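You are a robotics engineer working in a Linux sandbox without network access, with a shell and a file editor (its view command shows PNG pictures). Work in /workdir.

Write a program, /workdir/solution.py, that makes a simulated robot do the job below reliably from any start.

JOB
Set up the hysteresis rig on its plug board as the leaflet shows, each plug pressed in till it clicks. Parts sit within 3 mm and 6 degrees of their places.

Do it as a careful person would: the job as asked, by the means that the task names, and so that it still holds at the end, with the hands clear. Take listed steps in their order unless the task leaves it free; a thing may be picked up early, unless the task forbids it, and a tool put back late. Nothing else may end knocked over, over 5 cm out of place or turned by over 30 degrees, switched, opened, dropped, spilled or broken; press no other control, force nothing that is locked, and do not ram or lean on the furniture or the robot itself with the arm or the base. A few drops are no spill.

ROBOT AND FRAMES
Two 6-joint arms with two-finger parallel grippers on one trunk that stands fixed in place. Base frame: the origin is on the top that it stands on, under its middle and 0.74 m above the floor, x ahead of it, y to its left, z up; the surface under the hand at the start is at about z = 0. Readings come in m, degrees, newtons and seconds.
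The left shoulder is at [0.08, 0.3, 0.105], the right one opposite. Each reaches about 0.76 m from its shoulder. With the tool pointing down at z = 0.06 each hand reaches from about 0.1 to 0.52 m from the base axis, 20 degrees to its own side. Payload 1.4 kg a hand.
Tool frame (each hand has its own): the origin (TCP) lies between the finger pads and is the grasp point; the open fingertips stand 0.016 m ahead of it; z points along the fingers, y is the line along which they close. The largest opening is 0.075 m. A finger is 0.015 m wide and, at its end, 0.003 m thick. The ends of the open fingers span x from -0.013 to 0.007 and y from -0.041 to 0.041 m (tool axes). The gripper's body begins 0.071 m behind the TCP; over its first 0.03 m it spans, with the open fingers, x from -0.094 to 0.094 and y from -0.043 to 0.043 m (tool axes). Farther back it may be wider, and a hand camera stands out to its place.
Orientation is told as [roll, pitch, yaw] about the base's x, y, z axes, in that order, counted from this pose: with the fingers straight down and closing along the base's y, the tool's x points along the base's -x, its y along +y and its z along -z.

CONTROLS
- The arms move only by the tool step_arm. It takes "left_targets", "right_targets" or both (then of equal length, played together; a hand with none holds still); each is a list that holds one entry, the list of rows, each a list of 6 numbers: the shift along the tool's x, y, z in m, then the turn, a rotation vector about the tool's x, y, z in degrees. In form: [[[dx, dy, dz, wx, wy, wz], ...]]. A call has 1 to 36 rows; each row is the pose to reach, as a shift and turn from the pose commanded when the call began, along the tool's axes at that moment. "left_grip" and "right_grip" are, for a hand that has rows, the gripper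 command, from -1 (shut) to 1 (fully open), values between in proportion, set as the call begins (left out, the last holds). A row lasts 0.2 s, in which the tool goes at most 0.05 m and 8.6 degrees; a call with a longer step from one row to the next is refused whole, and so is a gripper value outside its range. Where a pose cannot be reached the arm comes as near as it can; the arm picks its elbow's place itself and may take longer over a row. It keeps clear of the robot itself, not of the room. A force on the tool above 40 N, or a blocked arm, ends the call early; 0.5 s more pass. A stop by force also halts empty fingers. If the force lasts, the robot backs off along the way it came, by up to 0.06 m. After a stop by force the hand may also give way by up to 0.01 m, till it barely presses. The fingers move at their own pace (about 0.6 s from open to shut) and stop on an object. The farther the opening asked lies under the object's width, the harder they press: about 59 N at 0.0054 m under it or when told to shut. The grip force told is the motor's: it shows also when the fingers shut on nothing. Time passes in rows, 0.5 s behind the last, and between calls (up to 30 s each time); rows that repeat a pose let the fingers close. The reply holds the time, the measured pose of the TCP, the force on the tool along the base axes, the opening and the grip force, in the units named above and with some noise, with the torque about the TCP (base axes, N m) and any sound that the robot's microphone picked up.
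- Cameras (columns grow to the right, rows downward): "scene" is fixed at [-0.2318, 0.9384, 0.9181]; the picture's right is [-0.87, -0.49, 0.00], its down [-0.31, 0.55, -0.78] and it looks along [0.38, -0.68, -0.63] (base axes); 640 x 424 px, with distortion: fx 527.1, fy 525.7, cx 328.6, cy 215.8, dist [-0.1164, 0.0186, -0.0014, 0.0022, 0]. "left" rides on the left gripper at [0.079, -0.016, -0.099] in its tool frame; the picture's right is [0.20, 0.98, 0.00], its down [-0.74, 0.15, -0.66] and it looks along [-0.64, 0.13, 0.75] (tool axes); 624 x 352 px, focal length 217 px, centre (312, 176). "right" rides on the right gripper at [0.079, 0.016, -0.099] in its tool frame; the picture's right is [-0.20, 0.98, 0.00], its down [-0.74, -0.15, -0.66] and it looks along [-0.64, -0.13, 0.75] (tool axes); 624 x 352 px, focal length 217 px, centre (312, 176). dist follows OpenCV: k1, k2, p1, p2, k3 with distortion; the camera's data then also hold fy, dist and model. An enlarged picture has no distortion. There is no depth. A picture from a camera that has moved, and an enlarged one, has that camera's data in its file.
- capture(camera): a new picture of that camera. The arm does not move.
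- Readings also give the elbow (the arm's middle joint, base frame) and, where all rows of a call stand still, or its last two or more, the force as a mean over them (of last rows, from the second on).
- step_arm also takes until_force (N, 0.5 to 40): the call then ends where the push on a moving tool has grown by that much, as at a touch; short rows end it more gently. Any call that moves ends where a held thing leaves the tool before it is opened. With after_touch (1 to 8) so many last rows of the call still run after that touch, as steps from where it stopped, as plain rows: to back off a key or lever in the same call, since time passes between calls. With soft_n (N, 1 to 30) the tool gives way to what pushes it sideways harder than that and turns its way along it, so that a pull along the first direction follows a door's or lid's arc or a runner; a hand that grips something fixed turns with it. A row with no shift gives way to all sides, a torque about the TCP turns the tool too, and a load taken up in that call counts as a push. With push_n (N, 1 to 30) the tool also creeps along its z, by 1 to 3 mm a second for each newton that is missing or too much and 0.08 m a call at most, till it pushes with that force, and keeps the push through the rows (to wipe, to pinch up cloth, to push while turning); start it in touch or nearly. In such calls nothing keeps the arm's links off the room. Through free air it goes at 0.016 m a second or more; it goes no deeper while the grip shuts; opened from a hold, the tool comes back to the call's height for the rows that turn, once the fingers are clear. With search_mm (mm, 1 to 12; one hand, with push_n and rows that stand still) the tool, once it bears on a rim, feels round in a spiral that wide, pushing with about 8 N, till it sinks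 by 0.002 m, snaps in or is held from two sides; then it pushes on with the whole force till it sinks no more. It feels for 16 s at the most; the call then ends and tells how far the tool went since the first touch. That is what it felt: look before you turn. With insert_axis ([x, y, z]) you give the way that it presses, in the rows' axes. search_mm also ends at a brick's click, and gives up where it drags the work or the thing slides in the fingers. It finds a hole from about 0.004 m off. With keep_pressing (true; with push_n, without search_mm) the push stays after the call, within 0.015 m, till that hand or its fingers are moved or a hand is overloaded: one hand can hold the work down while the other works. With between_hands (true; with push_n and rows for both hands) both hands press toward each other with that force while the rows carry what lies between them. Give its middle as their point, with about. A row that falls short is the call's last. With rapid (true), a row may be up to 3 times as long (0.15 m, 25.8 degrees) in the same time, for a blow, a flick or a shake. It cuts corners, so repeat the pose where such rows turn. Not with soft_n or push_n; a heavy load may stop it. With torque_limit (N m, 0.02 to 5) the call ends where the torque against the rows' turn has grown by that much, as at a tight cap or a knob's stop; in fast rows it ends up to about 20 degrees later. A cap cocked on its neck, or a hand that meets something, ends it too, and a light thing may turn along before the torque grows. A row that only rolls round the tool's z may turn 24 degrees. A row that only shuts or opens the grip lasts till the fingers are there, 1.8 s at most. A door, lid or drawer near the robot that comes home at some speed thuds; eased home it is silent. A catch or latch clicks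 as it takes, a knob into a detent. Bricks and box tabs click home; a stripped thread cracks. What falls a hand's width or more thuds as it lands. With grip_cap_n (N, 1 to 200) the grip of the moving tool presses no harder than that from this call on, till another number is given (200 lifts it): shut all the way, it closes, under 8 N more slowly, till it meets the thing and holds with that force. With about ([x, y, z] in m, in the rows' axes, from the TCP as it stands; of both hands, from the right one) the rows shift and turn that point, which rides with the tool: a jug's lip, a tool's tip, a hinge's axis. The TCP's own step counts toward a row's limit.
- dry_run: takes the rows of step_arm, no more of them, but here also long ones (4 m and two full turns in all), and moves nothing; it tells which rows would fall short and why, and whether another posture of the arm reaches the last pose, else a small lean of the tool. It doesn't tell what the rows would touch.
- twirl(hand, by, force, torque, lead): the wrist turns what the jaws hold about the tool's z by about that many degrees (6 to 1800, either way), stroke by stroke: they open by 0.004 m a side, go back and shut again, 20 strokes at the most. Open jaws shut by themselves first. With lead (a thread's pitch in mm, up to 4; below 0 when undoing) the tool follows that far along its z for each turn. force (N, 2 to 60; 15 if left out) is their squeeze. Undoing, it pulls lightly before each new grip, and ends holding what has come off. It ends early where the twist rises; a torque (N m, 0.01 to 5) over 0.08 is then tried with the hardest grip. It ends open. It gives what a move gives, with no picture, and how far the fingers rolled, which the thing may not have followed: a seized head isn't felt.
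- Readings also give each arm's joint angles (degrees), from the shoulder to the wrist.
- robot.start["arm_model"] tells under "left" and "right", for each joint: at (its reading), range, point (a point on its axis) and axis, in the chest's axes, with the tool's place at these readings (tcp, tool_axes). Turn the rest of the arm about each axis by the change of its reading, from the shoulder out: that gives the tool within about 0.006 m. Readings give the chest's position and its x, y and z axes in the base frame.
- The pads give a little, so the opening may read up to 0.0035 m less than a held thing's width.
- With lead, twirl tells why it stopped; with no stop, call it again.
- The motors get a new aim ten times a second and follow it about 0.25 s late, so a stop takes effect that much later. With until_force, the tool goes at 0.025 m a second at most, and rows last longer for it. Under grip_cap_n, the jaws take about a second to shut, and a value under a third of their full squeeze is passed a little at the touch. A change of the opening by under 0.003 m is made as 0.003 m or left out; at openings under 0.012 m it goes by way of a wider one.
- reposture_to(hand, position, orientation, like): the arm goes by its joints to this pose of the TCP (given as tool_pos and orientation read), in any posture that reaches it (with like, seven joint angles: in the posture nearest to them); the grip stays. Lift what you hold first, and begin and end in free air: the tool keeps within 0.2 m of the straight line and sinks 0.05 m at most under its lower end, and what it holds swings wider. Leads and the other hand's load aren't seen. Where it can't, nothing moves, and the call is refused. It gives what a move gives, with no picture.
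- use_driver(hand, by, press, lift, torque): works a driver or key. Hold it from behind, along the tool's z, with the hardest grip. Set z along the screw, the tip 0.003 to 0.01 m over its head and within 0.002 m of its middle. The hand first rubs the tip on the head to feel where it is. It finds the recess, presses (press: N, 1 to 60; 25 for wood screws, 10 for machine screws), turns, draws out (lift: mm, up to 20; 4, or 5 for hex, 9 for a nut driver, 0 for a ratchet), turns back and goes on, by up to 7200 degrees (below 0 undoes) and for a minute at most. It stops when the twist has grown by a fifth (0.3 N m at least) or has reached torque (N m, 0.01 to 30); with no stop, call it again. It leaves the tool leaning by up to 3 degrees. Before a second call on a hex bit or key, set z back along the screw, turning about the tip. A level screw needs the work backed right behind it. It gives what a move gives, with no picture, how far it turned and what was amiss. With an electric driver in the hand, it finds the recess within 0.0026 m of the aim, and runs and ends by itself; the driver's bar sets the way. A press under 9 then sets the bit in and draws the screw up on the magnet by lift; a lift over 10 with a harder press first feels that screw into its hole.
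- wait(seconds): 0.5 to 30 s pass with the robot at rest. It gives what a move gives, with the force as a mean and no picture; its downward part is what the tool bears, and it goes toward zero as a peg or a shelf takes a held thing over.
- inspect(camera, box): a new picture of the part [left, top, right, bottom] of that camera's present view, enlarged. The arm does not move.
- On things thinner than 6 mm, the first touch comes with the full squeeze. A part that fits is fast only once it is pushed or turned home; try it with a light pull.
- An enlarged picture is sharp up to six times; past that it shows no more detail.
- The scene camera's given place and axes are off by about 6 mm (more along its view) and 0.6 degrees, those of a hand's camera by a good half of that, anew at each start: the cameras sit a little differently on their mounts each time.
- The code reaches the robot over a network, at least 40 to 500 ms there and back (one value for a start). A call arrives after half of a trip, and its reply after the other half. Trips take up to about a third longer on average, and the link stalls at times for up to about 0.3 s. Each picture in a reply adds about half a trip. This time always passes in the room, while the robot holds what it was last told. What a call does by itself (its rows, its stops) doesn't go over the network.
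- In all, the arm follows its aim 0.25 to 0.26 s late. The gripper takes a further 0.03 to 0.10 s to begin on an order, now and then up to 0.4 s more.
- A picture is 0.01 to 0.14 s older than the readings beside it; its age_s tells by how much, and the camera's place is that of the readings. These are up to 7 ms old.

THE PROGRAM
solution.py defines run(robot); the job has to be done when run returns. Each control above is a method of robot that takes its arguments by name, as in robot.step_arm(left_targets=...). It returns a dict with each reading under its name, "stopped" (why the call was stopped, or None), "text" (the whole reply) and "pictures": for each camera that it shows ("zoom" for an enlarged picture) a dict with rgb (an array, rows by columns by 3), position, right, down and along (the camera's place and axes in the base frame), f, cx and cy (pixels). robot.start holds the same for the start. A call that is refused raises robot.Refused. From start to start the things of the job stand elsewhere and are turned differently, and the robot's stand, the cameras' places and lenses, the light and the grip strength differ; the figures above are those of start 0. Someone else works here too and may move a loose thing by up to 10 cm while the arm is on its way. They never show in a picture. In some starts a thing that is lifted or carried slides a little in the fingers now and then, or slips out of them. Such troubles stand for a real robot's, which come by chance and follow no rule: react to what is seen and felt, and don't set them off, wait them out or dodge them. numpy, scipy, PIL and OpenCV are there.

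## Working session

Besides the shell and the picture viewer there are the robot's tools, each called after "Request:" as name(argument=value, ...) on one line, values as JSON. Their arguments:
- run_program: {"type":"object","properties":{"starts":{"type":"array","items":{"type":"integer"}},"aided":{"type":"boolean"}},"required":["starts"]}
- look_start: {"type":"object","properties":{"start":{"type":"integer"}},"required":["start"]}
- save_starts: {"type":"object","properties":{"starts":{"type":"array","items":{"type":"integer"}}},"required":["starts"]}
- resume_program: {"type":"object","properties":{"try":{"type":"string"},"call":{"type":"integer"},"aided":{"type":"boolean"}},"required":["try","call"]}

Start 0 reads:
time: 0.0
left_tool_pos: [0.3989, 0.2976, 0.1314]
left_orientation: [-0.3, -0.2, 0.3]
left_force: [-1.0, -0.4, -0.8]
left_ft_torque: [-0.01, -0.04, 0.02]
left_grip_width: 0.075
left_grip_force: 0.0
left_joint angles: [0.2, 24.9, 0.0, 72.6, 82.3, 89.7, 0.5]
left_elbow: [0.191, 0.2992, 0.3449]
right_tool_pos: [0.3995, -0.2974, 0.1308]
right_orientation: [0.3, -0.4, -0.2]
right_force: [-0.6, 0.8, -0.1]
right_ft_torque: [0.0, -0.03, 0.02]
right_grip_width: 0.075
right_grip_force: 0.1
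right_joint angles: [0.2, 24.9, 0.0, 72.7, 82.0, 89.7, 0.5]
right_elbow: [0.1908, -0.2993, 0.3439]
chest position: [0.0001, -0.0001, 0.105]
chest axes: [[1.0, 0.0, 0.0], [0.0, 1.0, 0.0], [0.0, 0.0, 1.0]]
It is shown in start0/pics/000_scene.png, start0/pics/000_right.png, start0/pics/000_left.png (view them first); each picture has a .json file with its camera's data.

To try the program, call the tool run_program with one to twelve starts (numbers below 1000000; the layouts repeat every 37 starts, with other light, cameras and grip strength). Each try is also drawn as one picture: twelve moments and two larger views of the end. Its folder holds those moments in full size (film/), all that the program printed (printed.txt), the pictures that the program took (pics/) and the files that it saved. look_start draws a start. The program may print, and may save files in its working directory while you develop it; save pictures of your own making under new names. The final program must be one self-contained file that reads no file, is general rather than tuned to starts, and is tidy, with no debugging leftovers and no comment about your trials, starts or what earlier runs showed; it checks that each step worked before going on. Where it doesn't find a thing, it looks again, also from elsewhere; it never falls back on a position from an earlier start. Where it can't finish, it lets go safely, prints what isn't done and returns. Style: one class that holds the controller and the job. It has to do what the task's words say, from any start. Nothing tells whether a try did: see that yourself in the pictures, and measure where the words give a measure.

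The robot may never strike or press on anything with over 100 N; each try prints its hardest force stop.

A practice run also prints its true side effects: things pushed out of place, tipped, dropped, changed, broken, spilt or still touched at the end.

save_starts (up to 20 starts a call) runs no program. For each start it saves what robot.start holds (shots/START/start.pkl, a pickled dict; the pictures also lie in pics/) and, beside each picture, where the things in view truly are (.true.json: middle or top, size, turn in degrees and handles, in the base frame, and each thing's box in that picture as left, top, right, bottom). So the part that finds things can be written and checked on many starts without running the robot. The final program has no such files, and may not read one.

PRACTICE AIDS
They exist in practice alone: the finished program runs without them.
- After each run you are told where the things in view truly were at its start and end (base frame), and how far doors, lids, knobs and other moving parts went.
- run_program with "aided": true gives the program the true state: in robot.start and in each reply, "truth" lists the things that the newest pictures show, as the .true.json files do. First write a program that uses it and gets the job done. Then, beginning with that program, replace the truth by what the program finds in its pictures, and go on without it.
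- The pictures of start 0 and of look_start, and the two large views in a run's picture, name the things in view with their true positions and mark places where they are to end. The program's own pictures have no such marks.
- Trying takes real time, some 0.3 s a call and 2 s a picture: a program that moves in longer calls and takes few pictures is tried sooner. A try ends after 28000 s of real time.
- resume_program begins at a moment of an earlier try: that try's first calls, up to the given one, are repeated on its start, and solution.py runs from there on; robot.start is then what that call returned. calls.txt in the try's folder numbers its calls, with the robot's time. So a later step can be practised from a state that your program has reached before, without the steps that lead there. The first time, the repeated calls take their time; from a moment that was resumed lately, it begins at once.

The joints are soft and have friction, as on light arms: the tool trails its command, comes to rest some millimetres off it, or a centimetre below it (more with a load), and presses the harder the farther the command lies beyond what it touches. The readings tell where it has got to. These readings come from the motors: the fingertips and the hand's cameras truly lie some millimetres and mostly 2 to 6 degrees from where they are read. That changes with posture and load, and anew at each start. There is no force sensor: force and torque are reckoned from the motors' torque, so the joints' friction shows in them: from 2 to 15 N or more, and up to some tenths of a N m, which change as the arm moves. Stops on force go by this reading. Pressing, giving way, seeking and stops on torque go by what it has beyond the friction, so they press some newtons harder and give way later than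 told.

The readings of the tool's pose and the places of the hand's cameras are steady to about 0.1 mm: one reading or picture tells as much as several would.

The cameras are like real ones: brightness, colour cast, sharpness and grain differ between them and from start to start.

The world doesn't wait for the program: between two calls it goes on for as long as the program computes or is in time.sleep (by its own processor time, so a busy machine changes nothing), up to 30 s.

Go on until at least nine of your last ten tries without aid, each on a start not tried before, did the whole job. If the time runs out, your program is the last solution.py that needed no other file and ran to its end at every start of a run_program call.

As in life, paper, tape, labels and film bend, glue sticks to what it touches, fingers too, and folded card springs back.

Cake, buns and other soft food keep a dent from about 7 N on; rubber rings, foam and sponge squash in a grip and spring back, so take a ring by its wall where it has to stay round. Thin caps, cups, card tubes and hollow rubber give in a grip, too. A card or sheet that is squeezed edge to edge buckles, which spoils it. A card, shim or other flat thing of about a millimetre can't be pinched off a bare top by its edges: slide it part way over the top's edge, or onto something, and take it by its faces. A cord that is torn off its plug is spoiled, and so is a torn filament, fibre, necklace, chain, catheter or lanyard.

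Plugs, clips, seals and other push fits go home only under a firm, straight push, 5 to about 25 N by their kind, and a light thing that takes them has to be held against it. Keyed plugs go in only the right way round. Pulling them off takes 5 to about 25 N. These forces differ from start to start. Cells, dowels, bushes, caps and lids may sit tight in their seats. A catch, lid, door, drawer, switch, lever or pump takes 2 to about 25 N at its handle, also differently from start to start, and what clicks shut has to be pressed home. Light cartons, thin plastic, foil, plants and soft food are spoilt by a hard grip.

```bash
cd /workdir; ls -laR . | head -50; cat start0/pics/*.json; nproc; free -g; python3 -c "import cv2, scipy, numpy; print(cv2.__version__, scipy.__version__, numpy.__version__)"
```

```text
.:
total 16
drwxr-xr-x  4 agent agent 4096 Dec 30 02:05 .
drwxr-xr-x 22 root  root  4096 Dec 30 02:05 ..
drwxr-xr-x  2 agent agent 4096 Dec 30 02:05 pics
drwxr-xr-x  3 agent agent 4096 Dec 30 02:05 start0

./pics:
total 8
drwxr-xr-x 2 agent agent 4096 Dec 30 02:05 .
drwxr-xr-x 4 agent agent 4096 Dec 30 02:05 ..

./start0:
total 12
drwxr-xr-x 3 agent agent 4096 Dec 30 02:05 .
drwxr-xr-x 4 agent agent 4096 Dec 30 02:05 ..
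drwxr-xr-x 2 agent agent 4096 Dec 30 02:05 pics

./start0/pics:
total 952
drwxr-xr-x 2 agent agent   4096 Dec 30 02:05 .
drwxr-xr-x 3 agent agent   4096 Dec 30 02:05 ..
-rw-r--r-- 1 agent agent    198 Jan  1  1970 000_left.json
-rw-r--r-- 1 agent agent 264896 Jan  1  1970 000_left.png
-rw-r--r-- 1 agent agent    200 Jan  1  1970 000_right.json
-rw-r--r-- 1 agent agent 295133 Jan  1  1970 000_right.png
-rw-r--r-- 1 agent agent    279 Jan  1  1970 000_scene.json
-rw-r--r-- 1 agent agent 387143 Jan  1  1970 000_scene.png
{"position": [0.3193, 0.2808, 0.2315], "right": [-0.2079, 0.9782, -0.0051], "down": [0.7346, 0.1595, 0.6596], "along": [0.646, 0.1333, -0.7517], "f": 216.6, "cx": 312.0, "cy": 176.0, "age_s": 0.105}{"position": [0.3187, -0.2808, 0.2288], "right": [0.2059, 0.9785, 0.0067], "down": [0.7338, -0.1588, 0.6606], "along": [0.6475, -0.1311, -0.7507], "f": 216.6, "cx": 312.0, "cy": 176.0, "age_s": 0.096}{"position": [-0.2318, 0.9384, 0.9181], "right": [-0.8702, -0.4927, 0.0], "down": [-0.3104, 0.5482, -0.7766], "along": [0.3827, -0.6758, -0.6299], "f": 527.1, "cx": 328.6, "cy": 215.8, "fy": 525.7, "dist": [-0.1164, 0.0186, -0.0014, 0.0022, 0], "model": "radial", "age_s": 0.103}2
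               total        used        free      shared  buff/cache   available
Mem:               3           0           3           0           0           3
Swap:              0           0           0
4.12.0 1.16.1 2.3.5
```

View /workdir/start0/pics/000_scene.png

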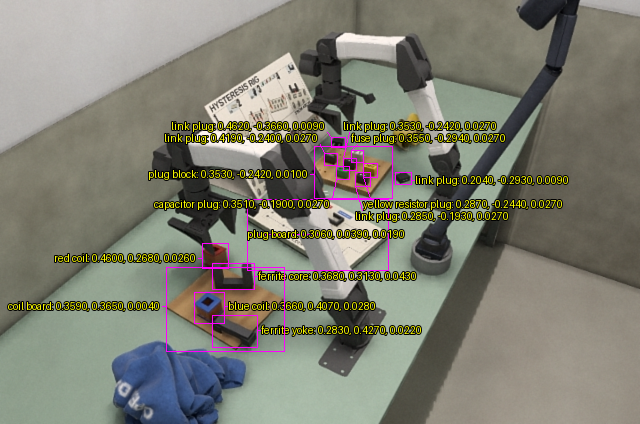

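View /workdir/start0/pics/000_left.png

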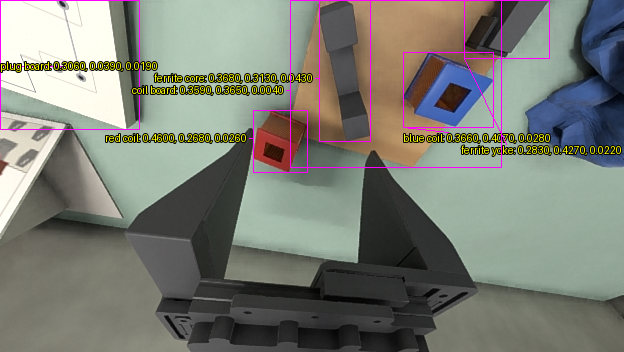

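View /workdir/start0/pics/000_right.png

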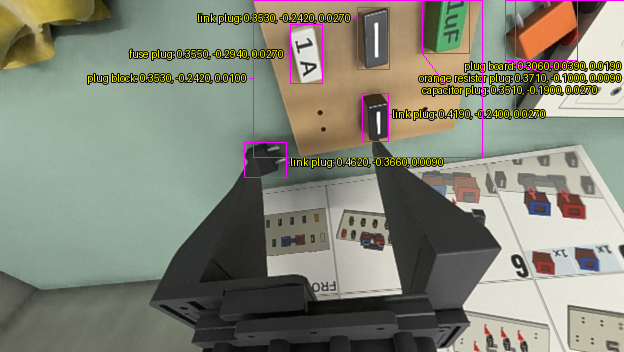

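Request:
save_starts(starts=[0,1,2,3,4,5,6,7,8,9,10,11])

```text
shots/0: start.pkl, pics/000_scene.true.json, pics/000_right.true.json, pics/000_left.true.json
shots/1: start.pkl, pics/000_scene.true.json, pics/000_right.true.json, pics/000_left.true.json
shots/2: start.pkl, pics/000_scene.true.json, pics/000_right.true.json, pics/000_left.true.json
shots/3: start.pkl, pics/000_scene.true.json, pics/000_right.true.json, pics/000_left.true.json
shots/4: start.pkl, pics/000_scene.true.json, pics/000_right.true.json, pics/000_left.true.json
shots/5: start.pkl, pics/000_scene.true.json, pics/000_right.true.json, pics/000_left.true.json
shots/6: start.pkl, pics/000_scene.true.json, pics/000_right.true.json, pics/000_left.true.json
shots/7: start.pkl, pics/000_scene.true.json, pics/000_right.true.json, pics/000_left.true.json
shots/8: start.pkl, pics/000_scene.true.json, pics/000_right.true.json, pics/000_left.true.json
shots/9: start.pkl, pics/000_scene.true.json, pics/000_right.true.json, pics/000_left.true.json
shots/10: start.pkl, pics/000_scene.true.json, pics/000_right.true.json, pics/000_left.true.json
shots/11: start.pkl, pics/000_scene.true.json, pics/000_right.true.json, pics/000_left.true.json
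```

Request:
look_start(start=1)

```text
time: 0.0
left_tool_pos: [0.3984, 0.2977, 0.1319]
left_orientation: [-0.3, -0.2, 0.3]
left_force: [-0.4, -0.3, 0.4]
left_ft_torque: [0.0, -0.01, -0.02]
left_grip_width: 0.0749
left_grip_force: 0.0
left_joint angles: [0.2, 24.9, 0.0, 72.6, 82.4, 89.7, 0.5]
left_elbow: [0.1909, 0.299, 0.345]
right_tool_pos: [0.3987, -0.2976, 0.131]
right_orientation: [0.2, -0.2, -0.3]
right_force: [-0.4, 0.4, -0.7]
right_ft_torque: [0.02, 0.02, 0.03]
right_grip_width: 0.0749
right_grip_force: 0.1
right_joint angles: [0.2, 24.8, 0.0, 72.8, 82.1, 89.8, 0.5]
right_elbow: [0.191, -0.2991, 0.345]
chest position: [-0.0002, -0.0, 0.1049]
chest axes: [[1.0, 0.0, 0.0], [0.0, 1.0, 0.0], [0.0, 0.0, 1.0]]
pictures: runs/002_start1/pics/000_scene.png, runs/002_start1/pics/000_right.png, runs/002_start1/pics/000_left.png
```

```bash
cd /workdir; ls -R shots/0 runs; cat shots/0/pics/000_scene.true.json; echo; python3 -c "
import pickle
d=pickle.load(open('shots/0/start.pkl','rb'))
for k,v in d.items():
    if k=='pictures':
        for c,p in v.items(): print(c,{a:(b.shape if a=='rgb' else b) for a,b in p.items()})
    else: print(k,repr(v))
"
```

```text
runs:
002_start1

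runs/002_start1:
pics

runs/002_start1/pics:
000_left.json
000_left.png
000_right.json
000_right.png
000_scene.json
000_scene.png

shots/0:
pics
start.pkl

shots/0/pics:
000_left.json
000_left.png
000_left.true.json
000_right.json
000_right.png
000_right.true.json
000_scene.json
000_scene.png
000_scene.true.json
{"time_s": 0.0, "things": [{"name": "plug board", "centre": [0.306, 0.039, 0.019], "size": [0.33, 0.19, 0.038], "yaw": 169.0, "tilt": 0, "foot_top_z": [0.0, 0.038], "box": [247, 199, 388, 270]}, {"name": "ferrite core", "centre": [0.368, 0.313, 0.043], "size": [0.088, 0.02, 0.07], "yaw": 29.0, "tilt": 0, "foot_top_z": [0.008, 0.078], "box": [212, 263, 254, 289]}, {"name": "red coil", "centre": [0.46, 0.268, 0.026], "size": [0.043, 0.043, 0.04], "yaw": 84.0, "tilt": 12, "foot_top_z": [0.0, 0.052], "box": [202, 243, 228, 268]}, {"name": "blue coil", "centre": [0.366, 0.407, 0.028], "size": [0.043, 0.043, 0.04], "yaw": -94.0, "tilt": 0, "foot_top_z": [0.008, 0.048], "box": [194, 292, 224, 323]}, {"name": "ferrite yoke", "centre": [0.283, 0.427, 0.022], "size": [0.096, 0.028, 0.027], "yaw": -179.0, "tilt": 0, "foot_top_z": [0.008, 0.035], "box": [212, 315, 257, 347]}, {"name": "fuse plug", "centre": [0.355, -0.294, 0.027], "size": [0.018, 0.036, 0.042], "yaw": -88.0, "tilt": 0, "foot_top_z": [0.006, 0.048], "box": [351, 150, 363, 162]}, {"name": "yellow resistor plug", "centre": [0.287, -0.244, 0.027], "size": [0.018, 0.036, 0.042], "yaw": -88.0, "tilt": 0, "foot_top_z": [0.006, 0.048], "box": [363, 163, 377, 177]}, {"name": "orange resistor plug", "centre": [0.371, -0.1, 0.009], "size": [0.018, 0.036, 0.042], "yaw": 80.0, "tilt": 90, "foot_top_z": [0.0, 0.018]}, {"name": "capacitor plug", "centre": [0.351, -0.19, 0.027], "size": [0.018, 0.036, 0.042], "yaw": -88.0,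 "tilt": 0, "foot_top_z": [0.006, 0.048], "box": [336, 166, 349, 179]}, {"name": "link plug", "centre": [0.285, -0.193, 0.027], "size": [0.018, 0.036, 0.042], "yaw": -88.0, "tilt": 0, "foot_top_z": [0.006, 0.048], "box": [355, 172, 370, 186]}, {"name": "link plug", "centre": [0.204, -0.293, 0.009], "size": [0.018, 0.036, 0.042], "yaw": -61.0, "tilt": 90, "foot_top_z": [0.0, 0.018], "box": [395, 172, 411, 184]}, {"name": "link plug", "centre": [0.353, -0.242, 0.027], "size": [0.018, 0.036, 0.042], "yaw": -88.0, "tilt": 0, "foot_top_z": [0.006, 0.048], "box": [343, 158, 356, 170]}, {"name": "link plug", "centre": [0.419, -0.24, 0.027], "size": [0.018, 0.036, 0.042], "yaw": -88.0, "tilt": 0, "foot_top_z": [0.006, 0.048], "box": [324, 153, 337, 165]}, {"name": "link plug", "centre": [0.462, -0.366, 0.009], "size": [0.018, 0.036, 0.042], "yaw": -63.0, "tilt": 90, "foot_top_z": [0.0, 0.018], "box": [331, 137, 345, 147]}, {"name": "plug block", "centre": [0.353, -0.242, 0.01], "size": [0.17, 0.21, 0.02], "yaw": -88.0, "tilt": 0, "foot_top_z": [0.0, 0.02], "box": [314, 146, 392, 198]}, {"name": "coil board", "centre": [0.359, 0.365, 0.004], "size": [0.17, 0.21, 0.008], "yaw": -94.0, "tilt": 0, "foot_top_z": [0.0, 0.008], "box": [166, 267, 284, 351]}]}
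stopped None
text 'time: 0.0\nleft_tool_pos: [0.3989, 0.2976, 0.1314]\nleft_orientation: [-0.3, -0.2, 0.3]\nleft_force: [-1.0, -0.4, -0.8]\nleft_ft_torque: [-0.01, -0.04, 0.02]\nleft_grip_width: 0.075\nleft_grip_force: 0.0\nleft_joint angles: [0.2, 24.9, 0.0, 72.6, 82.3, 89.7, 0.5]\nleft_elbow: [0.191, 0.2992, 0.3449]\nright_tool_pos: [0.3995, -0.2974, 0.1308]\nright_orientation: [0.3, -0.4, -0.2]\nright_force: [-0.6, 0.8, -0.1]\nright_ft_torque: [0.0, -0.03, 0.02]\nright_grip_width: 0.075\nright_grip_force: 0.1\nright_joint angles: [0.2, 24.9, 0.0, 72.7, 82.0, 89.7, 0.5]\nright_elbow: [0.1908, -0.2993, 0.3439]\nchest position: [0.0001, -0.0001, 0.105]\nchest axes: [[1.0, 0.0, 0.0], [0.0, 1.0, 0.0], [0.0, 0.0, 1.0]]'
time 0.0
left_tool_pos [0.3989, 0.2976, 0.1314]
left_orientation [-0.3, -0.2, 0.3]
left_force [-1.0, -0.4, -0.8]
left_ft_torque [-0.01, -0.04, 0.02]
left_grip_width 0.075
left_grip_force 0.0
left_joint angles [0.2, 24.9, 0.0, 72.6, 82.3, 89.7, 0.5]
left_elbow [0.191, 0.2992, 0.3449]
right_tool_pos [0.3995, -0.2974, 0.1308]
right_orientation [0.3, -0.4, -0.2]
right_force [-0.6, 0.8, -0.1]
right_ft_torque [0.0, -0.03, 0.02]
right_grip_width 0.075
right_grip_force 0.1
right_joint angles [0.2, 24.9, 0.0, 72.7, 82.0, 89.7, 0.5]
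right_elbow [0.1908, -0.2993, 0.3439]
chest position [0.0001, -0.0001, 0.105]
chest axes [[1.0, 0.0, 0.0], [0.0, 1.0, 0.0], [0.0, 0.0, 1.0]]
scene {'position': array([-0.2318,  0.9384,  0.9181]), 'right': array([-0.8702, -0.4927,  0.    ]), 'down': array([-0.3104,  0.5482, -0.7766]), 'along': array([ 0.3827, -0.6758, -0.6299]), 'f': 527.1, 'cx': 328.6, 'cy': 215.8, 'fy': 525.7, 'dist': array([-0.1164,  0.0186, -0.0014,  0.0022,  0.    ]), 'model': 'radial', 'age_s': 0.103, 'rgb': (424, 640, 3)}
right {'position': array([ 0.3187, -0.2808,  0.2288]), 'right': array([0.2059, 0.9785, 0.0067]), 'down': array([ 0.7338, -0.1588,  0.6606]), 'along': array([ 0.6475, -0.1311, -0.7507]), 'f': 216.6, 'cx': 312.0, 'cy': 176.0, 'age_s': 0.096, 'rgb': (352, 624, 3)}
left {'position': array([0.3193, 0.2808, 0.2315]), 'right': array([-0.2079,  0.9782, -0.0051]), 'down': array([0.7346, 0.1595, 0.6596]), 'along': array([ 0.646 ,  0.1333, -0.7517]), 'f': 216.6, 'cx': 312.0, 'cy': 176.0, 'age_s': 0.105, 'rgb': (352, 624, 3)}
arm_model {'left': {'at': [0.22, 24.9, 0.0, 72.59, 82.26, 89.72, 0.47], 'range': [[-148.0, 173.0], [-88.0, 118.0], [0.0, 0.0], [2.0, 175.0], [-88.0, 88.0], [2.0, 178.0], [-118.0, 118.0]], 'point': [[0.06, 0.3, -0.0409], [0.08, 0.2999, 0.0], [0.08, 0.2999, 0.0], [0.1911, 0.2995, 0.2395], [0.4419, 0.2985, 0.2671], [0.4817, 0.2984, 0.1932], [0.4423, 0.2983, 0.1578]], 'axis': [[0.0, 0.0, -1.0], [0.0039, 1.0, 0.0], [0.0, 0.0, 0.0], [0.0039, 1.0, 0.0], [0.0039, 1.0, 0.0], [1.0, -0.0039, 0.0044], [-0.0043, 0.0048, 1.0]], 'slides': [False, False, False, False, False, False, False], 'tcp': [0.3989, 0.2975, 0.0266], 'tool_axes': [[-1.0, -0.0044, -0.0043], [-0.0043, 1.0, -0.0049], [0.0043, -0.0048, -1.0]]}, 'right': {'at': [0.25, 24.9, 0.0, 72.75, 81.99, 89.75, 0.49], 'range': [[-148.0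, 173.0], [-88.0, 118.0], [0.0, 0.0], [2.0, 175.0], [-88.0, 88.0], [2.0, 178.0], [-118.0, 118.0]], 'point': [[0.06, -0.3, -0.0409], [0.08, -0.2999, 0.0], [0.08, -0.2999, 0.0], [0.1912, -0.2994, 0.2395], [0.442, -0.2983, 0.2663], [0.4819, -0.2982, 0.1926], [0.4426, -0.2982, 0.157]], 'axis': [[0.0, 0.0, 1.0], [-0.0043, 1.0, 0.0], [0.0, 0.0, 0.0], [-0.0043, 1.0, 0.0], [-0.0043, 1.0, 0.0], [-1.0, -0.0043, -0.0062], [0.0062, 0.0044, -1.0]], 'slides': [False, False, False, False, False, False, False], 'tcp': [0.3995, -0.2974, 0.0258], 'tool_axes': [[-1.0, 0.0042, -0.0062], [0.0042, 1.0, 0.0044], [0.0062, 0.0044, -1.0]]}}
```

View /workdir/runs/002_start1/pics/000_scene.png

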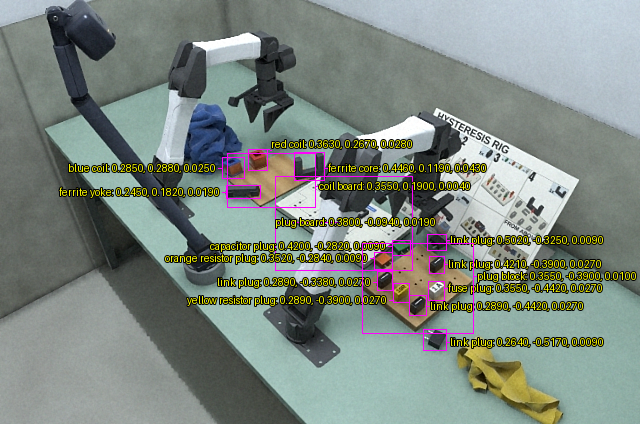

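```bash
cd /workdir; mkdir -p dev viz; cat > dev/mont.py <<'E'
import pickle,cv2,numpy as np,sys
def mont(ims,cols):
    h=max(i.shape[0] for i in ims);w=max(i.shape[1] for i in ims)
    rows=(len(ims)+cols-1)//cols
    o=np.zeros((rows*h,cols*w,3),np.uint8)
    for k,i in enumerate(ims):
        o[k//cols*h:k//cols*h+i.shape[0],k%cols*w:k%cols*w+i.shape[1]]=i
    return o
if __name__=='__main__':
    for g in range(2):
        ims=[pickle.load(open(f'shots/{s}/start.pkl','rb'))['pictures']['scene']['rgb'][...,::-1] for s in range(g*6,g*6+6)]
        cv2.imwrite(f'viz/m{g}.png',mont(ims,3))
E
python3 dev/mont.py
cat > solution.py <<'E'
import numpy as np, pickle
def run(robot):
    r=robot.inspect(camera='scene', box=[430,100,610,290])
    r=robot.inspect(camera='scene', box=[430,100,530,200])
    r=robot.inspect(camera='scene', box=[500,130,610,230])
    r=robot.inspect(camera='scene', box=[470,180,580,290])
    r=robot.inspect(camera='scene', box=[220,130,420,280])
    r=robot.inspect(camera='scene', box=[350,220,490,360])
    print(r['text']); print({k:(v if k!='rgb' else v.shape) for k,v in r['pictures']['zoom'].items()})
E
```

```text
(no output)
```

View /workdir/viz/m0.png

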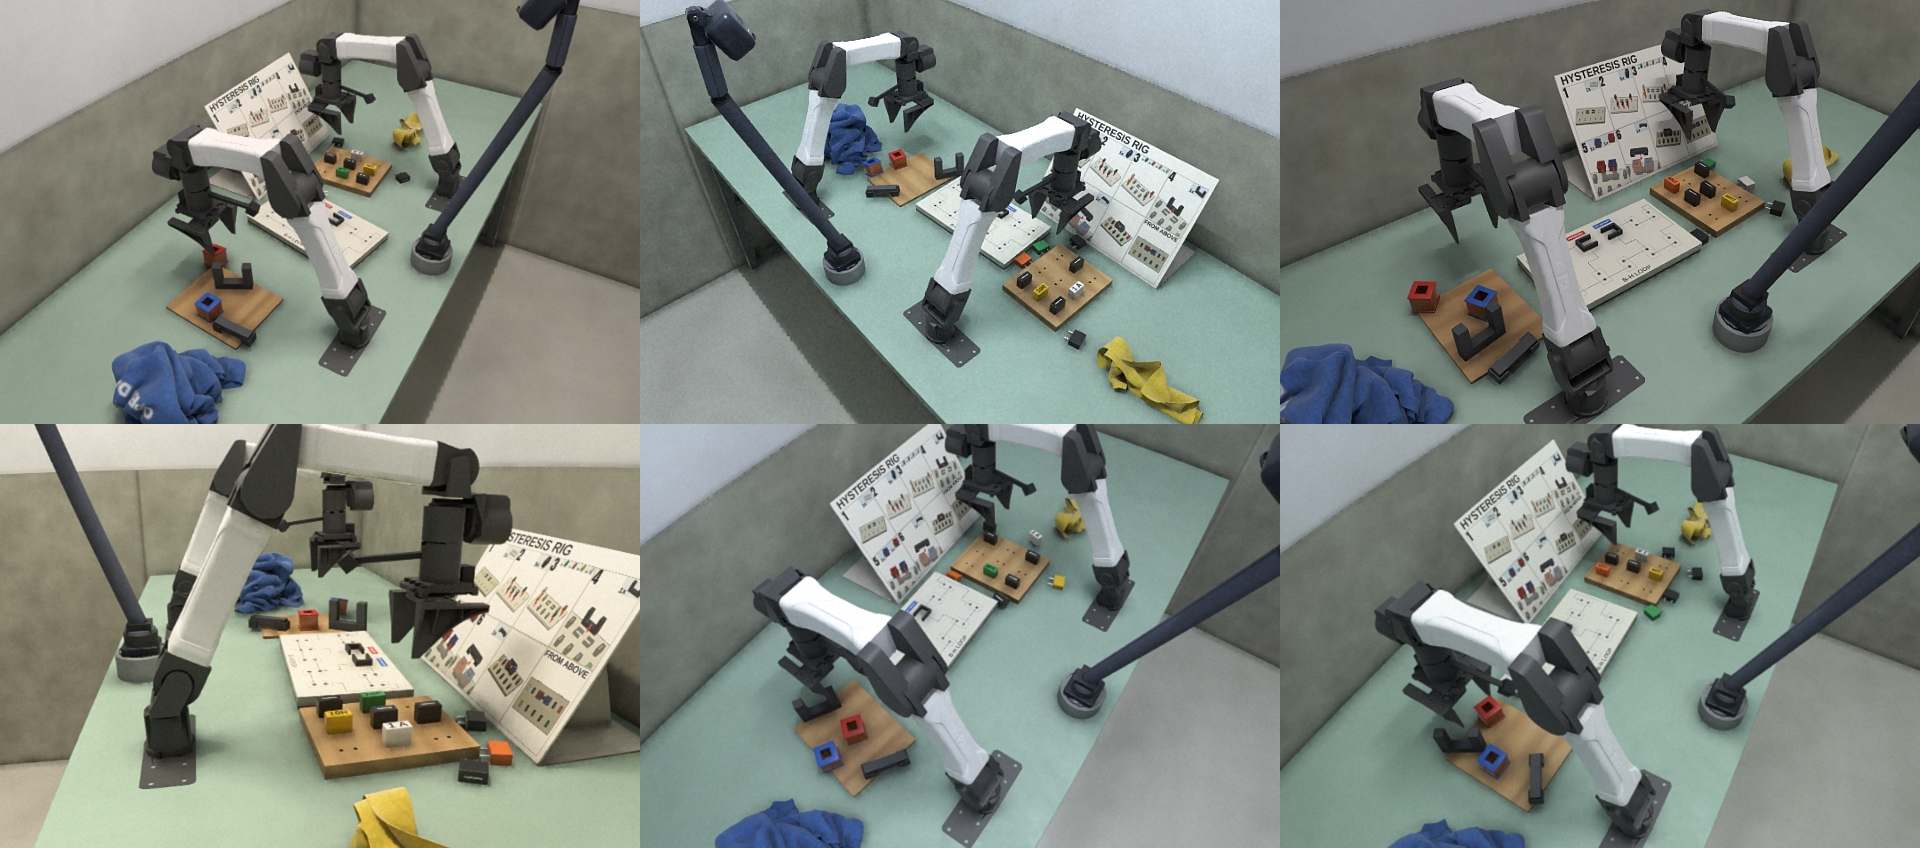

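View /workdir/viz/m1.png

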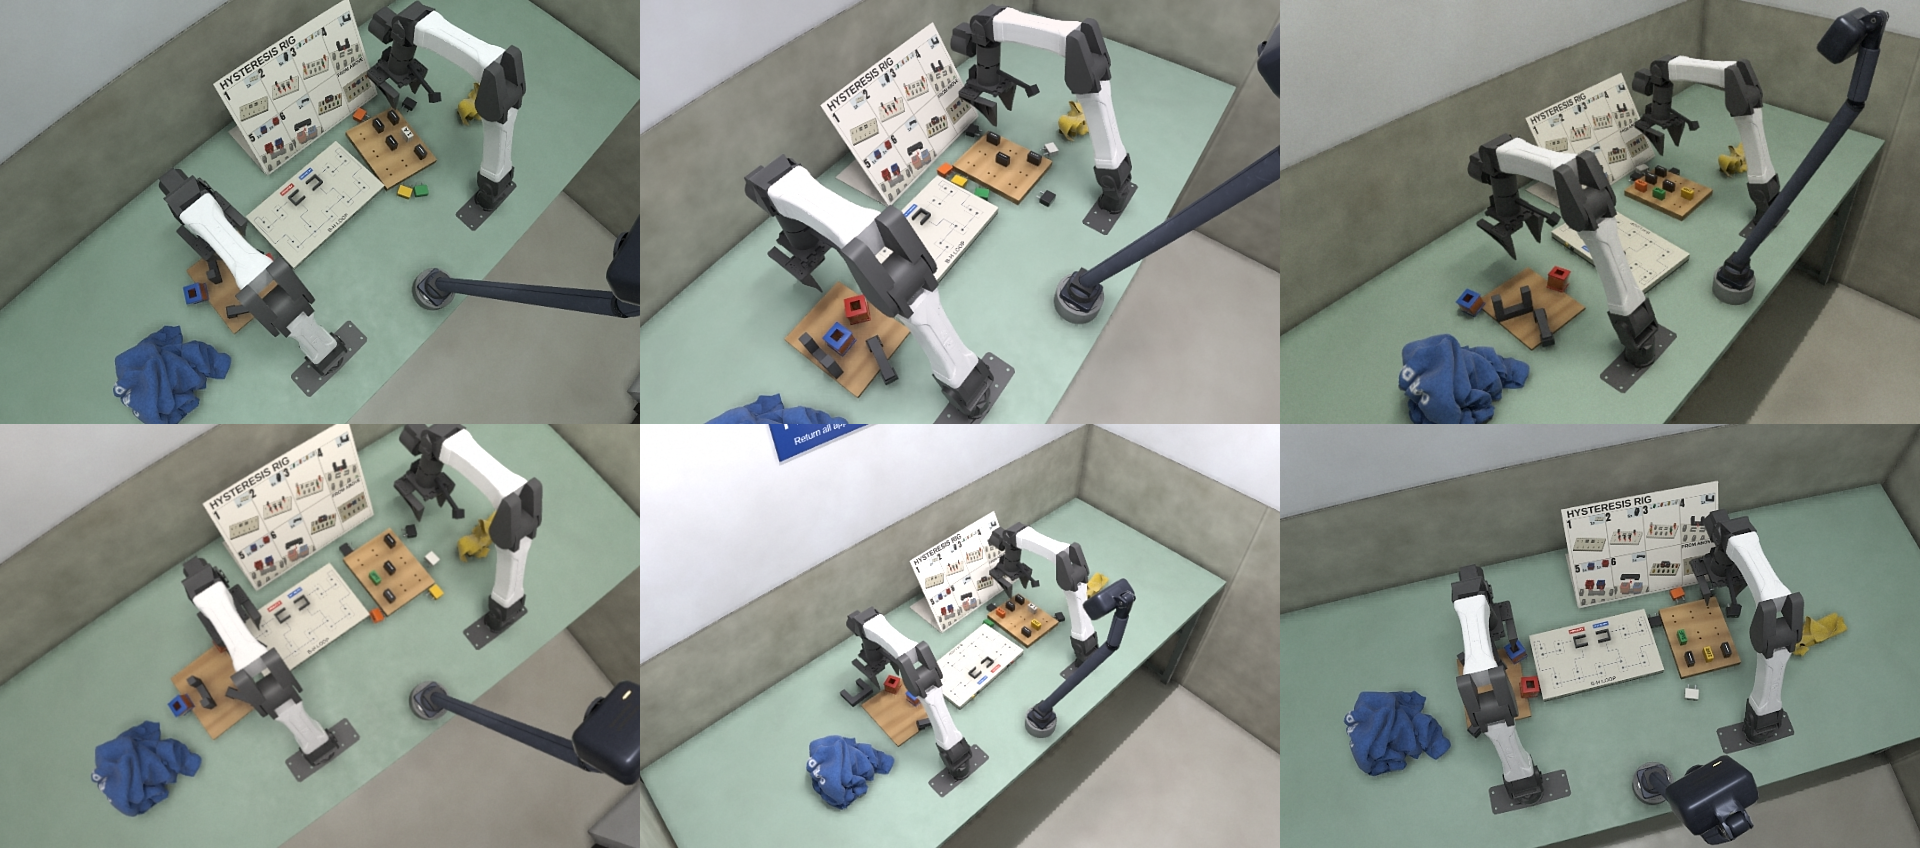

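Request:
run_program(starts=[1], aided=true)

```text
start 1: the program ran to its end; ended at 1 s after 6 calls; force stops 0; side effects: none; picture: runs/003_start1/film.png
truly, at the start (base frame, m): plug board middle [0.38, -0.094, 0.019], turned -86.0 degrees; ferrite core middle [0.446, 0.119, 0.043], turned 159.0 degrees; red coil middle [0.363, 0.267, 0.028], turned 80.0 degrees; blue coil middle [0.285, 0.288, 0.025], turned 87.0 degrees; ferrite yoke middle [0.245, 0.182, 0.019], turned 134.0 degrees; fuse plug middle [0.355, -0.442, 0.027], turned -90.0 degrees; yellow resistor plug middle [0.289, -0.39, 0.027], turned -90.0 degrees; orange resistor plug middle [0.352, -0.284, 0.009], turned -115.0 degrees; capacitor plug middle [0.42, -0.282, 0.009], turned -103.0 degrees; link plug middle [0.289, -0.338, 0.027], turned -90.0 degrees; link plug middle [0.289, -0.442, 0.027], turned -90.0 degrees; link plug middle [0.264, -0.517, 0.009], turned -75.0 degrees; link plug middle [0.421, -0.39, 0.027], turned -90.0 degrees; link plug middle [0.502, -0.325, 0.009], turned 4.0 degrees; plug block middle [0.355, -0.39, 0.01], turned -90.0 degrees; coil board middle [0.355, 0.19, 0.004], turned -90.0 degrees
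truly, at the end (base frame, m): plug board middle [0.38, -0.094, 0.019], turned -86.0 degrees; ferrite core middle [0.446, 0.119, 0.043], turned 159.0 degrees; red coil middle [0.363, 0.267, 0.028], turned 80.0 degrees; blue coil middle [0.285, 0.288, 0.025], turned 87.0 degrees; ferrite yoke middle [0.245, 0.182, 0.019], turned 134.0 degrees; fuse plug middle [0.355, -0.442, 0.027], turned -90.0 degrees; yellow resistor plug middle [0.289, -0.39, 0.027], turned -90.0 degrees; orange resistor plug middle [0.352, -0.284, 0.009], turned -115.0 degrees; capacitor plug middle [0.42, -0.282, 0.009], turned -103.0 degrees; link plug middle [0.289, -0.338, 0.027], turned -90.0 degrees; link plug middle [0.289, -0.442, 0.027], turned -90.0 degrees; link plug middle [0.264, -0.517, 0.009], turned -75.0 degrees; link plug middle [0.421, -0.39, 0.027], turned -90.0 degrees; link plug middle [0.502, -0.325, 0.009], turned 4.0 degrees; plug block middle [0.355, -0.39, 0.01], turned -90.0 degrees; coil board middle [0.355, 0.19, 0.004], turned -90.0 degrees
2.95 times; it has an f, cx and cy of its own
{'position': array([-0.3755, -0.8614,  0.98  ]), 'right': array([ 0.7367, -0.6762,  0.    ]), 'down': array([-0.4499, -0.4901, -0.7466]), 'along': array([ 0.5048,  0.55  , -0.6653]), 'f': 1553.0, 'cx': 46.3, 'cy': -12.5, 'age_s': 0.021, 'rgb': (422, 640, 3)}
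```

```bash
cd /workdir; ls -R runs/003_start1; cat runs/003_start1/calls.txt; python3 - <<'E'
import json,glob
for s in range(12):
    seen={}
    print('START',s)
    d=json.load(open(f'shots/{s}/pics/000_scene.true.json'))
    for t in d['things']:
        print('  ',t['name'],t['centre'],t['yaw'],t['tilt'],t['foot_top_z'], {k:v for k,v in t.items() if k not in('name','centre','yaw','tilt','foot_top_z','box','size')} or '')
E
```

```text
runs/003_start1:
calls.txt
film
film.png
pics
printed.txt
solution.py

runs/003_start1/film:
00_0s.png
01_0s.png
02_0s.png
03_0s.png
04_0s.png
05_0s.png
06_1s.png
07_1s.png
08_1s.png
09_1s.png
10_1s.png
11_1s.png

runs/003_start1/pics:
000_left.json
000_left.png
000_right.json
000_right.png
000_scene.json
000_scene.png
001_zoom.json
001_zoom.png
002_zoom.json
002_zoom.png
003_zoom.json
003_zoom.png
004_zoom.json
004_zoom.png
005_zoom.json
005_zoom.png
006_zoom.json
006_zoom.png
1 0.1 s inspect
2 0.3 s inspect
3 0.6 s inspect
4 0.8 s inspect
5 1.0 s inspect
6 1.2 s inspect
START 0
   plug board [0.306, 0.039, 0.019] 169.0 0 [0.0, 0.038] 
   ferrite core [0.368, 0.313, 0.043] 29.0 0 [0.008, 0.078] 
   red coil [0.46, 0.268, 0.026] 84.0 12 [0.0, 0.052] 
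   blue coil [0.366, 0.407, 0.028] -94.0 0 [0.008, 0.048] 
   ferrite yoke [0.283, 0.427, 0.022] -179.0 0 [0.008, 0.035] 
   fuse plug [0.355, -0.294, 0.027] -88.0 0 [0.006, 0.048] 
   yellow resistor plug [0.287, -0.244, 0.027] -88.0 0 [0.006, 0.048] 
   orange resistor plug [0.371, -0.1, 0.009] 80.0 90 [0.0, 0.018] 
   capacitor plug [0.351, -0.19, 0.027] -88.0 0 [0.006, 0.048] 
   link plug [0.285, -0.193, 0.027] -88.0 0 [0.006, 0.048] 
   link plug [0.204, -0.293, 0.009] -61.0 90 [0.0, 0.018] 
   link plug [0.353, -0.242, 0.027] -88.0 0 [0.006, 0.048] 
   link plug [0.419, -0.24, 0.027] -88.0 0 [0.006, 0.048] 
   link plug [0.462, -0.366, 0.009] -63.0 90 [0.0, 0.018] 
   plug block [0.353, -0.242, 0.01] -88.0 0 [0.0, 0.02] 
   coil board [0.359, 0.365, 0.004] -94.0 0 [0.0, 0.008] 
START 1
   plug board [0.38, -0.094, 0.019] -86.0 0 [0.0, 0.038] 
   ferrite core [0.446, 0.119, 0.043] 159.0 0 [0.008, 0.078] 
   red coil [0.363, 0.267, 0.028] 80.0 0 [0.008, 0.048] 
   blue coil [0.285, 0.288, 0.025] 87.0 15 [0.0, 0.05] 
   ferrite yoke [0.245, 0.182, 0.019] 134.0 6 [0.0, 0.037] 
   fuse plug [0.355, -0.442, 0.027] -90.0 0 [0.006, 0.048] 
   yellow resistor plug [0.289, -0.39, 0.027] -90.0 0 [0.006, 0.048] 
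   orange resistor plug [0.352, -0.284, 0.009] -115.0 90 [0.0, 0.018] 
   capacitor plug [0.42, -0.282, 0.009] -103.0 90 [0.0, 0.018] 
   link plug [0.289, -0.338, 0.027] -90.0 0 [0.006, 0.048] 
   link plug [0.289, -0.442, 0.027] -90.0 0 [0.006, 0.048] 
   link plug [0.264, -0.517, 0.009] -75.0 90 [0.0, 0.018] 
   link plug [0.421, -0.39, 0.027] -90.0 0 [0.006, 0.048] 
   link plug [0.502, -0.325, 0.009] 4.0 90 [0.0, 0.018] 
   plug block [0.355, -0.39, 0.01] -90.0 0 [0.0, 0.02] 
   coil board [0.355, 0.19, 0.004] -90.0 0 [0.0, 0.008] 
START 2
   plug board [0.292, 0.064, 0.019] -92.0 0 [0.0, 0.038] 
   ferrite core [0.253, 0.38, 0.043] 99.0 0 [0.008, 0.078] 
   red coil [0.4, 0.422, 0.028] 142.0 0 [0.008, 0.048] 
   blue coil [0.32, 0.341, 0.028] -61.0 0 [0.008, 0.048] 
   ferrite yoke [0.188, 0.353, 0.019] 104.0 15 [0.0, 0.038] 
   fuse plug [0.292, -0.353, 0.009] -56.0 90 [0.0, 0.018] 
   yellow resistor plug [0.243, -0.238, 0.027] -89.0 0 [0.006, 0.048] 
   orange resistor plug [0.374, -0.184, 0.027] -89.0 0 [0.006, 0.048] 
   capacitor plug [0.413, -0.344, 0.009] 11.0 90 [0.0, 0.018] 
   link plug [0.309, -0.186, 0.027] -89.0 0 [0.006, 0.048] 
   link plug [0.185, -0.336, 0.009] -66.0 90 [0.0, 0.018] 
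   link plug [0.309, -0.237, 0.027] -89.0 0 [0.006, 0.048] 
   link plug [0.221, -0.126, 0.009] -171.0 90 [0.0, 0.018] 
   link plug [0.376, -0.288, 0.027] -89.0 0 [0.006, 0.048] 
   plug block [0.309, -0.237, 0.01] -89.0 0 [0.0, 0.02] 
   coil board [0.304, 0.354, 0.004] -87.0 0 [0.0, 0.008] 
START 3
   plug board [0.358, -0.068, 0.019] -94.0 0 [0.0, 0.038] 
   ferrite core [0.442, 0.164, 0.043] -36.0 0 [0.008, 0.078] 
   red coil [0.356, 0.199, 0.028] -92.0 0 [0.008, 0.048] 
   blue coil [0.461, 0.322, 0.026] -101.0 13 [0.0, 0.052] 
   ferrite yoke [0.266, 0.221, 0.022] -33.0 0 [0.008, 0.035] 
   fuse plug [0.355, -0.392, 0.027] -90.0 0 [0.006, 0.048] 
   yellow resistor plug [0.289, -0.34, 0.027] -90.0 0 [0.006, 0.048] 
   orange resistor plug [0.479, -0.43, 0.009] 160.0 90 [0.0, 0.018] 
   capacitor plug [0.355, -0.288, 0.027] -90.0 0 [0.006, 0.048] 
   link plug [0.289, -0.288, 0.027] -90.0 0 [0.006, 0.048] 
   link plug [0.433, -0.458, 0.009] 10.0 90 [0.0, 0.018] 
   link plug [0.355, -0.34, 0.027] -90.0 0 [0.006, 0.048] 
   link plug [0.421, -0.34, 0.027] -90.0 0 [0.006, 0.048] 
   link plug [0.495, -0.335, 0.009] -116.0 90 [0.0, 0.018] 
   plug block [0.355, -0.34, 0.01] -90.0 0 [0.0, 0.02] 
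   coil board [0.352, 0.242, 0.004] -92.0 0 [0.0, 0.008] 
START 4
   plug board [0.38, 0.049, 0.019] -89.0 0 [0.0, 0.038] 
   ferrite core [0.453, 0.346, 0.043] 61.0 0 [0.008, 0.078] 
   red coil [0.356, 0.342, 0.028] -126.0 0 [0.008, 0.048] 
   blue coil [0.359, 0.418, 0.028] -121.0 0 [0.008, 0.048] 
   ferrite yoke [0.256, 0.36, 0.022] 56.0 0 [0.008, 0.035] 
   fuse plug [0.322, -0.369, 0.021] 74.0 0 [0.0, 0.042] 
   yellow resistor plug [0.202, -0.271, 0.009] -162.0 90 [0.0, 0.018] 
   orange resistor plug [0.433, -0.137, 0.013] 91.0 56 [-0.006, 0.032] 
   capacitor plug [0.355, -0.188, 0.027] -90.0 0 [0.006, 0.048] 
   link plug [0.289, -0.188, 0.027] -90.0 0 [0.006, 0.048] 
   link plug [0.289, -0.292, 0.027] -90.0 0 [0.006, 0.048] 
   link plug [0.287, -0.139, 0.016] 80.0 42 [-0.006, 0.038] 
   link plug [0.448, -0.329, 0.027] 85.0 4 [0.005, 0.048] 
   link plug [0.421, -0.292, 0.027] -90.0 0 [0.006, 0.048] 
   coil board [0.359, 0.347, 0.004] -100.0 0 [0.0, 0.008] 
   plug block [0.355, -0.24, 0.01] -90.0 0 [0.0, 0.02] 
START 5
   plug board [0.364, 0.017, 0.019] -88.0 0 [0.0, 0.038] 
   ferrite core [0.427, 0.338, 0.043] -150.0 0 [0.008, 0.078] 
   red coil [0.423, 0.252, 0.028] 73.0 0 [0.008, 0.048] 
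   blue coil [0.348, 0.337, 0.028] -92.0 0 [0.008, 0.048] 
   ferrite yoke [0.259, 0.323, 0.022] -57.0 0 [0.008, 0.035] 
   fuse plug [0.355, -0.342, 0.027] -90.0 0 [0.006, 0.048] 
   yellow resistor plug [0.289, -0.29, 0.027] -90.0 0 [0.006, 0.048] 
   orange resistor plug [0.421, -0.238, 0.027] -90.0 0 [0.006, 0.048] 
   capacitor plug [0.245, -0.188, 0.009] 176.0 90 [0.0, 0.018] 
   link plug [0.23, -0.253, 0.009] 89.0 90 [0.0, 0.018] 
   link plug [0.207, -0.369, 0.009] 115.0 90 [0.0, 0.018] 
   link plug [0.355, -0.29, 0.027] -90.0 0 [0.006, 0.048] 
   link plug [0.421, -0.29, 0.027] -90.0 0 [0.006, 0.048] 
   link plug [0.303, -0.411, 0.009] -155.0 90 [0.0, 0.018] 
   plug block [0.355, -0.29, 0.01] -90.0 0 [0.0, 0.02] 
   coil board [0.342, 0.295, 0.004] -92.0 0 [0.0, 0.008] 
START 6
   plug board [0.375, 0.05, 0.019] -90.0 0 [0.0, 0.038] 
   ferrite core [0.425, 0.362, 0.043] 157.0 0 [0.008, 0.078] 
   red coil [0.33, 0.261, 0.028] 76.0 0 [0.008, 0.048] 
   blue coil [0.399, 0.437, 0.026] 153.0 13 [0.0, 0.052] 
   ferrite yoke [0.285, 0.369, 0.022] -121.0 0 [0.008, 0.035] 
   fuse plug [0.344, -0.271, 0.027] -102.0 0 [0.006, 0.048] 
   yellow resistor plug [0.235, -0.153, 0.009] -64.0 90 [0.0, 0.018] 
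   orange resistor plug [0.484, -0.235, 0.009] -69.0 90 [0.0, 0.018] 
   capacitor plug [0.209, -0.185, 0.009] 140.0 90 [0.0, 0.018] 
   link plug [0.416, -0.363, 0.009] -36.0 90 [0.0, 0.018] 
   link plug [0.28, -0.257, 0.027] -102.0 0 [0.006, 0.048] 
   link plug [0.355, -0.22, 0.027] -102.0 0 [0.006, 0.048] 
   link plug [0.42, -0.234, 0.027] -102.0 0 [0.006, 0.048] 
   link plug [0.409, -0.285, 0.027] -102.0 0 [0.006, 0.048] 
   coil board [0.362, 0.343, 0.004] -93.0 0 [0.0, 0.008] 
   plug block [0.355, -0.22, 0.01] -102.0 0 [0.0, 0.02] 
START 7
   plug board [0.368, 0.064, 0.019] -89.0 0 [0.0, 0.038] 
   ferrite core [0.34, 0.418, 0.043] -3.0 0 [0.008, 0.078] 
   red coil [0.361, 0.3, 0.028] -37.0 0 [0.008, 0.048] 
   blue coil [0.344, 0.369, 0.028] -177.0 0 [0.008, 0.048] 
   ferrite yoke [0.25, 0.347, 0.019] -24.0 6 [0.0, 0.037] 
   fuse plug [0.284, -0.367, 0.009] -127.0 90 [0.0, 0.018] 
   yellow resistor plug [0.415, -0.131, 0.009] 173.0 90 [0.0, 0.018] 
   orange resistor plug [0.464, -0.136, 0.009] 174.0 90 [0.0, 0.018] 
   capacitor plug [0.345, -0.131, 0.009] -137.0 90 [0.0, 0.018] 
   link plug [0.205, -0.212, 0.009] 180.0 90 [0.0, 0.018] 
   link plug [0.289, -0.292, 0.027] -90.0 0 [0.006, 0.048] 
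   link plug [0.355, -0.24, 0.027] -90.0 0 [0.006, 0.048] 
   link plug [0.498, -0.308, 0.009] -169.0 90 [0.0, 0.018] 
   link plug [0.421, -0.292, 0.027] -90.0 0 [0.006, 0.048] 
   plug block [0.355, -0.24, 0.01] -90.0 0 [0.0, 0.02] 
   coil board [0.349, 0.351, 0.004] -87.0 0 [0.0, 0.008] 
START 8
   plug board [0.315, 0.054, 0.019] -6.0 0 [0.0, 0.038] 
   ferrite core [0.356, 0.394, 0.043] 64.0 0 [0.008, 0.078] 
   red coil [0.343, 0.255, 0.026] -70.0 14 [0.0, 0.052] 
   blue coil [0.451, 0.445, 0.025] -81.0 12 [0.0, 0.05] 
   ferrite yoke [0.268, 0.384, 0.022] 148.0 0 [0.008, 0.035] 
   fuse plug [0.491, -0.296, 0.009] -20.0 90 [0.0, 0.018] 
   yellow resistor plug [0.289, -0.24, 0.027] -90.0 0 [0.006, 0.048] 
   orange resistor plug [0.421, -0.188, 0.027] -90.0 0 [0.006, 0.048] 
   capacitor plug [0.355, -0.188, 0.027] -90.0 0 [0.006, 0.048] 
   link plug [0.481, -0.241, 0.009] 120.0 90 [0.0, 0.018] 
   link plug [0.413, -0.344, 0.009] -37.0 90 [0.0, 0.018] 
   link plug [0.355, -0.24, 0.027] -90.0 0 [0.006, 0.048] 
   link plug [0.421, -0.24, 0.027] -90.0 0 [0.006, 0.048] 
   link plug [0.421, -0.292, 0.027] -90.0 0 [0.006, 0.048] 
   plug block [0.355, -0.24, 0.01] -90.0 0 [0.0, 0.02] 
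   coil board [0.351, 0.35, 0.004] -93.0 0 [0.0, 0.008] 
START 9
   plug board [0.375, 0.15, 0.019] -90.0 0 [0.0, 0.038] 
   ferrite core [0.361, 0.474, 0.043] -1.0 0 [0.008, 0.078] 
   red coil [0.454, 0.354, 0.026] -177.0 18 [0.0, 0.051] 
   blue coil [0.37, 0.541, 0.026] 1.0 17 [0.0, 0.051] 
   ferrite yoke [0.291, 0.392, 0.022] -145.0 0 [0.008, 0.035] 
   fuse plug [0.312, -0.26, 0.009] -85.0 90 [0.0, 0.018] 
   yellow resistor plug [0.227, -0.204, 0.009] 91.0 90 [0.0, 0.018] 
   orange resistor plug [0.267, -0.036, 0.013] 76.0 56 [-0.007, 0.034] 
   capacitor plug [0.355, -0.088, 0.027] -90.0 0 [0.006, 0.048] 
   link plug [0.289, -0.088, 0.027] -90.0 0 [0.006, 0.048] 
   link plug [0.48, -0.088, 0.009] -92.0 90 [0.0, 0.018] 
   link plug [0.355, -0.14, 0.027] -90.0 0 [0.006, 0.048] 
   link plug [0.421, -0.268, 0.009] 65.0 90 [0.0, 0.018] 
   link plug [0.421, -0.192, 0.027] -90.0 0 [0.006, 0.048] 
   coil board [0.355, 0.444, 0.004] -87.0 0 [0.0, 0.008] 
   plug block [0.355, -0.14, 0.01] -90.0 0 [0.0, 0.02] 
START 10
   plug board [0.325, -0.004, 0.019] 94.0 0 [0.0, 0.038] 
   ferrite core [0.51, 0.366, 0.01] -87.0 90 [0.0, 0.02] 
   red coil [0.439, 0.262, 0.028] 116.0 0 [0.008, 0.048] 
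   blue coil [0.351, 0.235, 0.028] -84.0 0 [0.008, 0.048] 
   ferrite yoke [0.241, 0.256, 0.019] -113.0 6 [0.0, 0.037] 
   fuse plug [0.355, -0.342, 0.027] -90.0 0 [0.006, 0.048] 
   yellow resistor plug [0.289, -0.29, 0.027] -90.0 0 [0.006, 0.048] 
   orange resistor plug [0.421, -0.238, 0.027] -90.0 0 [0.006, 0.048] 
   capacitor plug [0.427, -0.185, 0.011] 94.0 62 [-0.006, 0.029] 
   link plug [0.289, -0.238, 0.027] -90.0 0 [0.006, 0.048] 
   link plug [0.271, -0.398, 0.009] 66.0 90 [0.0, 0.018] 
   link plug [0.478, -0.255, 0.009] 15.0 90 [0.0, 0.018] 
   link plug [0.421, -0.29, 0.027] -90.0 0 [0.006, 0.048] 
   link plug [0.421, -0.342, 0.027] -90.0 0 [0.006, 0.048] 
   plug block [0.355, -0.29, 0.01] -90.0 0 [0.0, 0.02] 
   coil board [0.353, 0.302, 0.004] -91.0 0 [0.0, 0.008] 
START 11
   plug board [0.375, 0.05, 0.019] -90.0 0 [0.0, 0.038] 
   ferrite core [0.443, 0.365, 0.043] -70.0 0 [0.008, 0.078] 
   red coil [0.323, 0.244, 0.026] 86.0 16 [0.0, 0.051] 
   blue coil [0.431, 0.259, 0.028] 21.0 0 [0.008, 0.048] 
   ferrite yoke [0.265, 0.377, 0.022] 127.0 0 [0.008, 0.035] 
   fuse plug [0.206, -0.17, 0.009] -102.0 90 [0.0, 0.018] 
   yellow resistor plug [0.289, -0.24, 0.027] -90.0 0 [0.006, 0.048] 
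   orange resistor plug [0.494, -0.225, 0.009] -172.0 90 [0.0, 0.018] 
   capacitor plug [0.355, -0.188, 0.027] -90.0 0 [0.006, 0.048] 
   link plug [0.289, -0.188, 0.027] -90.0 0 [0.006, 0.048] 
   link plug [0.289, -0.292, 0.027] -90.0 0 [0.006, 0.048] 
   link plug [0.411, -0.361, 0.009] -12.0 90 [0.0, 0.018] 
   link plug [0.437, -0.135, 0.009] -2.0 90 [0.0, 0.018] 
   link plug [0.481, -0.313, 0.009] -94.0 90 [0.0, 0.018] 
   plug block [0.355, -0.24, 0.01] -90.0 0 [0.0, 0.02] 
   coil board [0.355, 0.34, 0.004] -90.0 0 [0.0, 0.008] 
```

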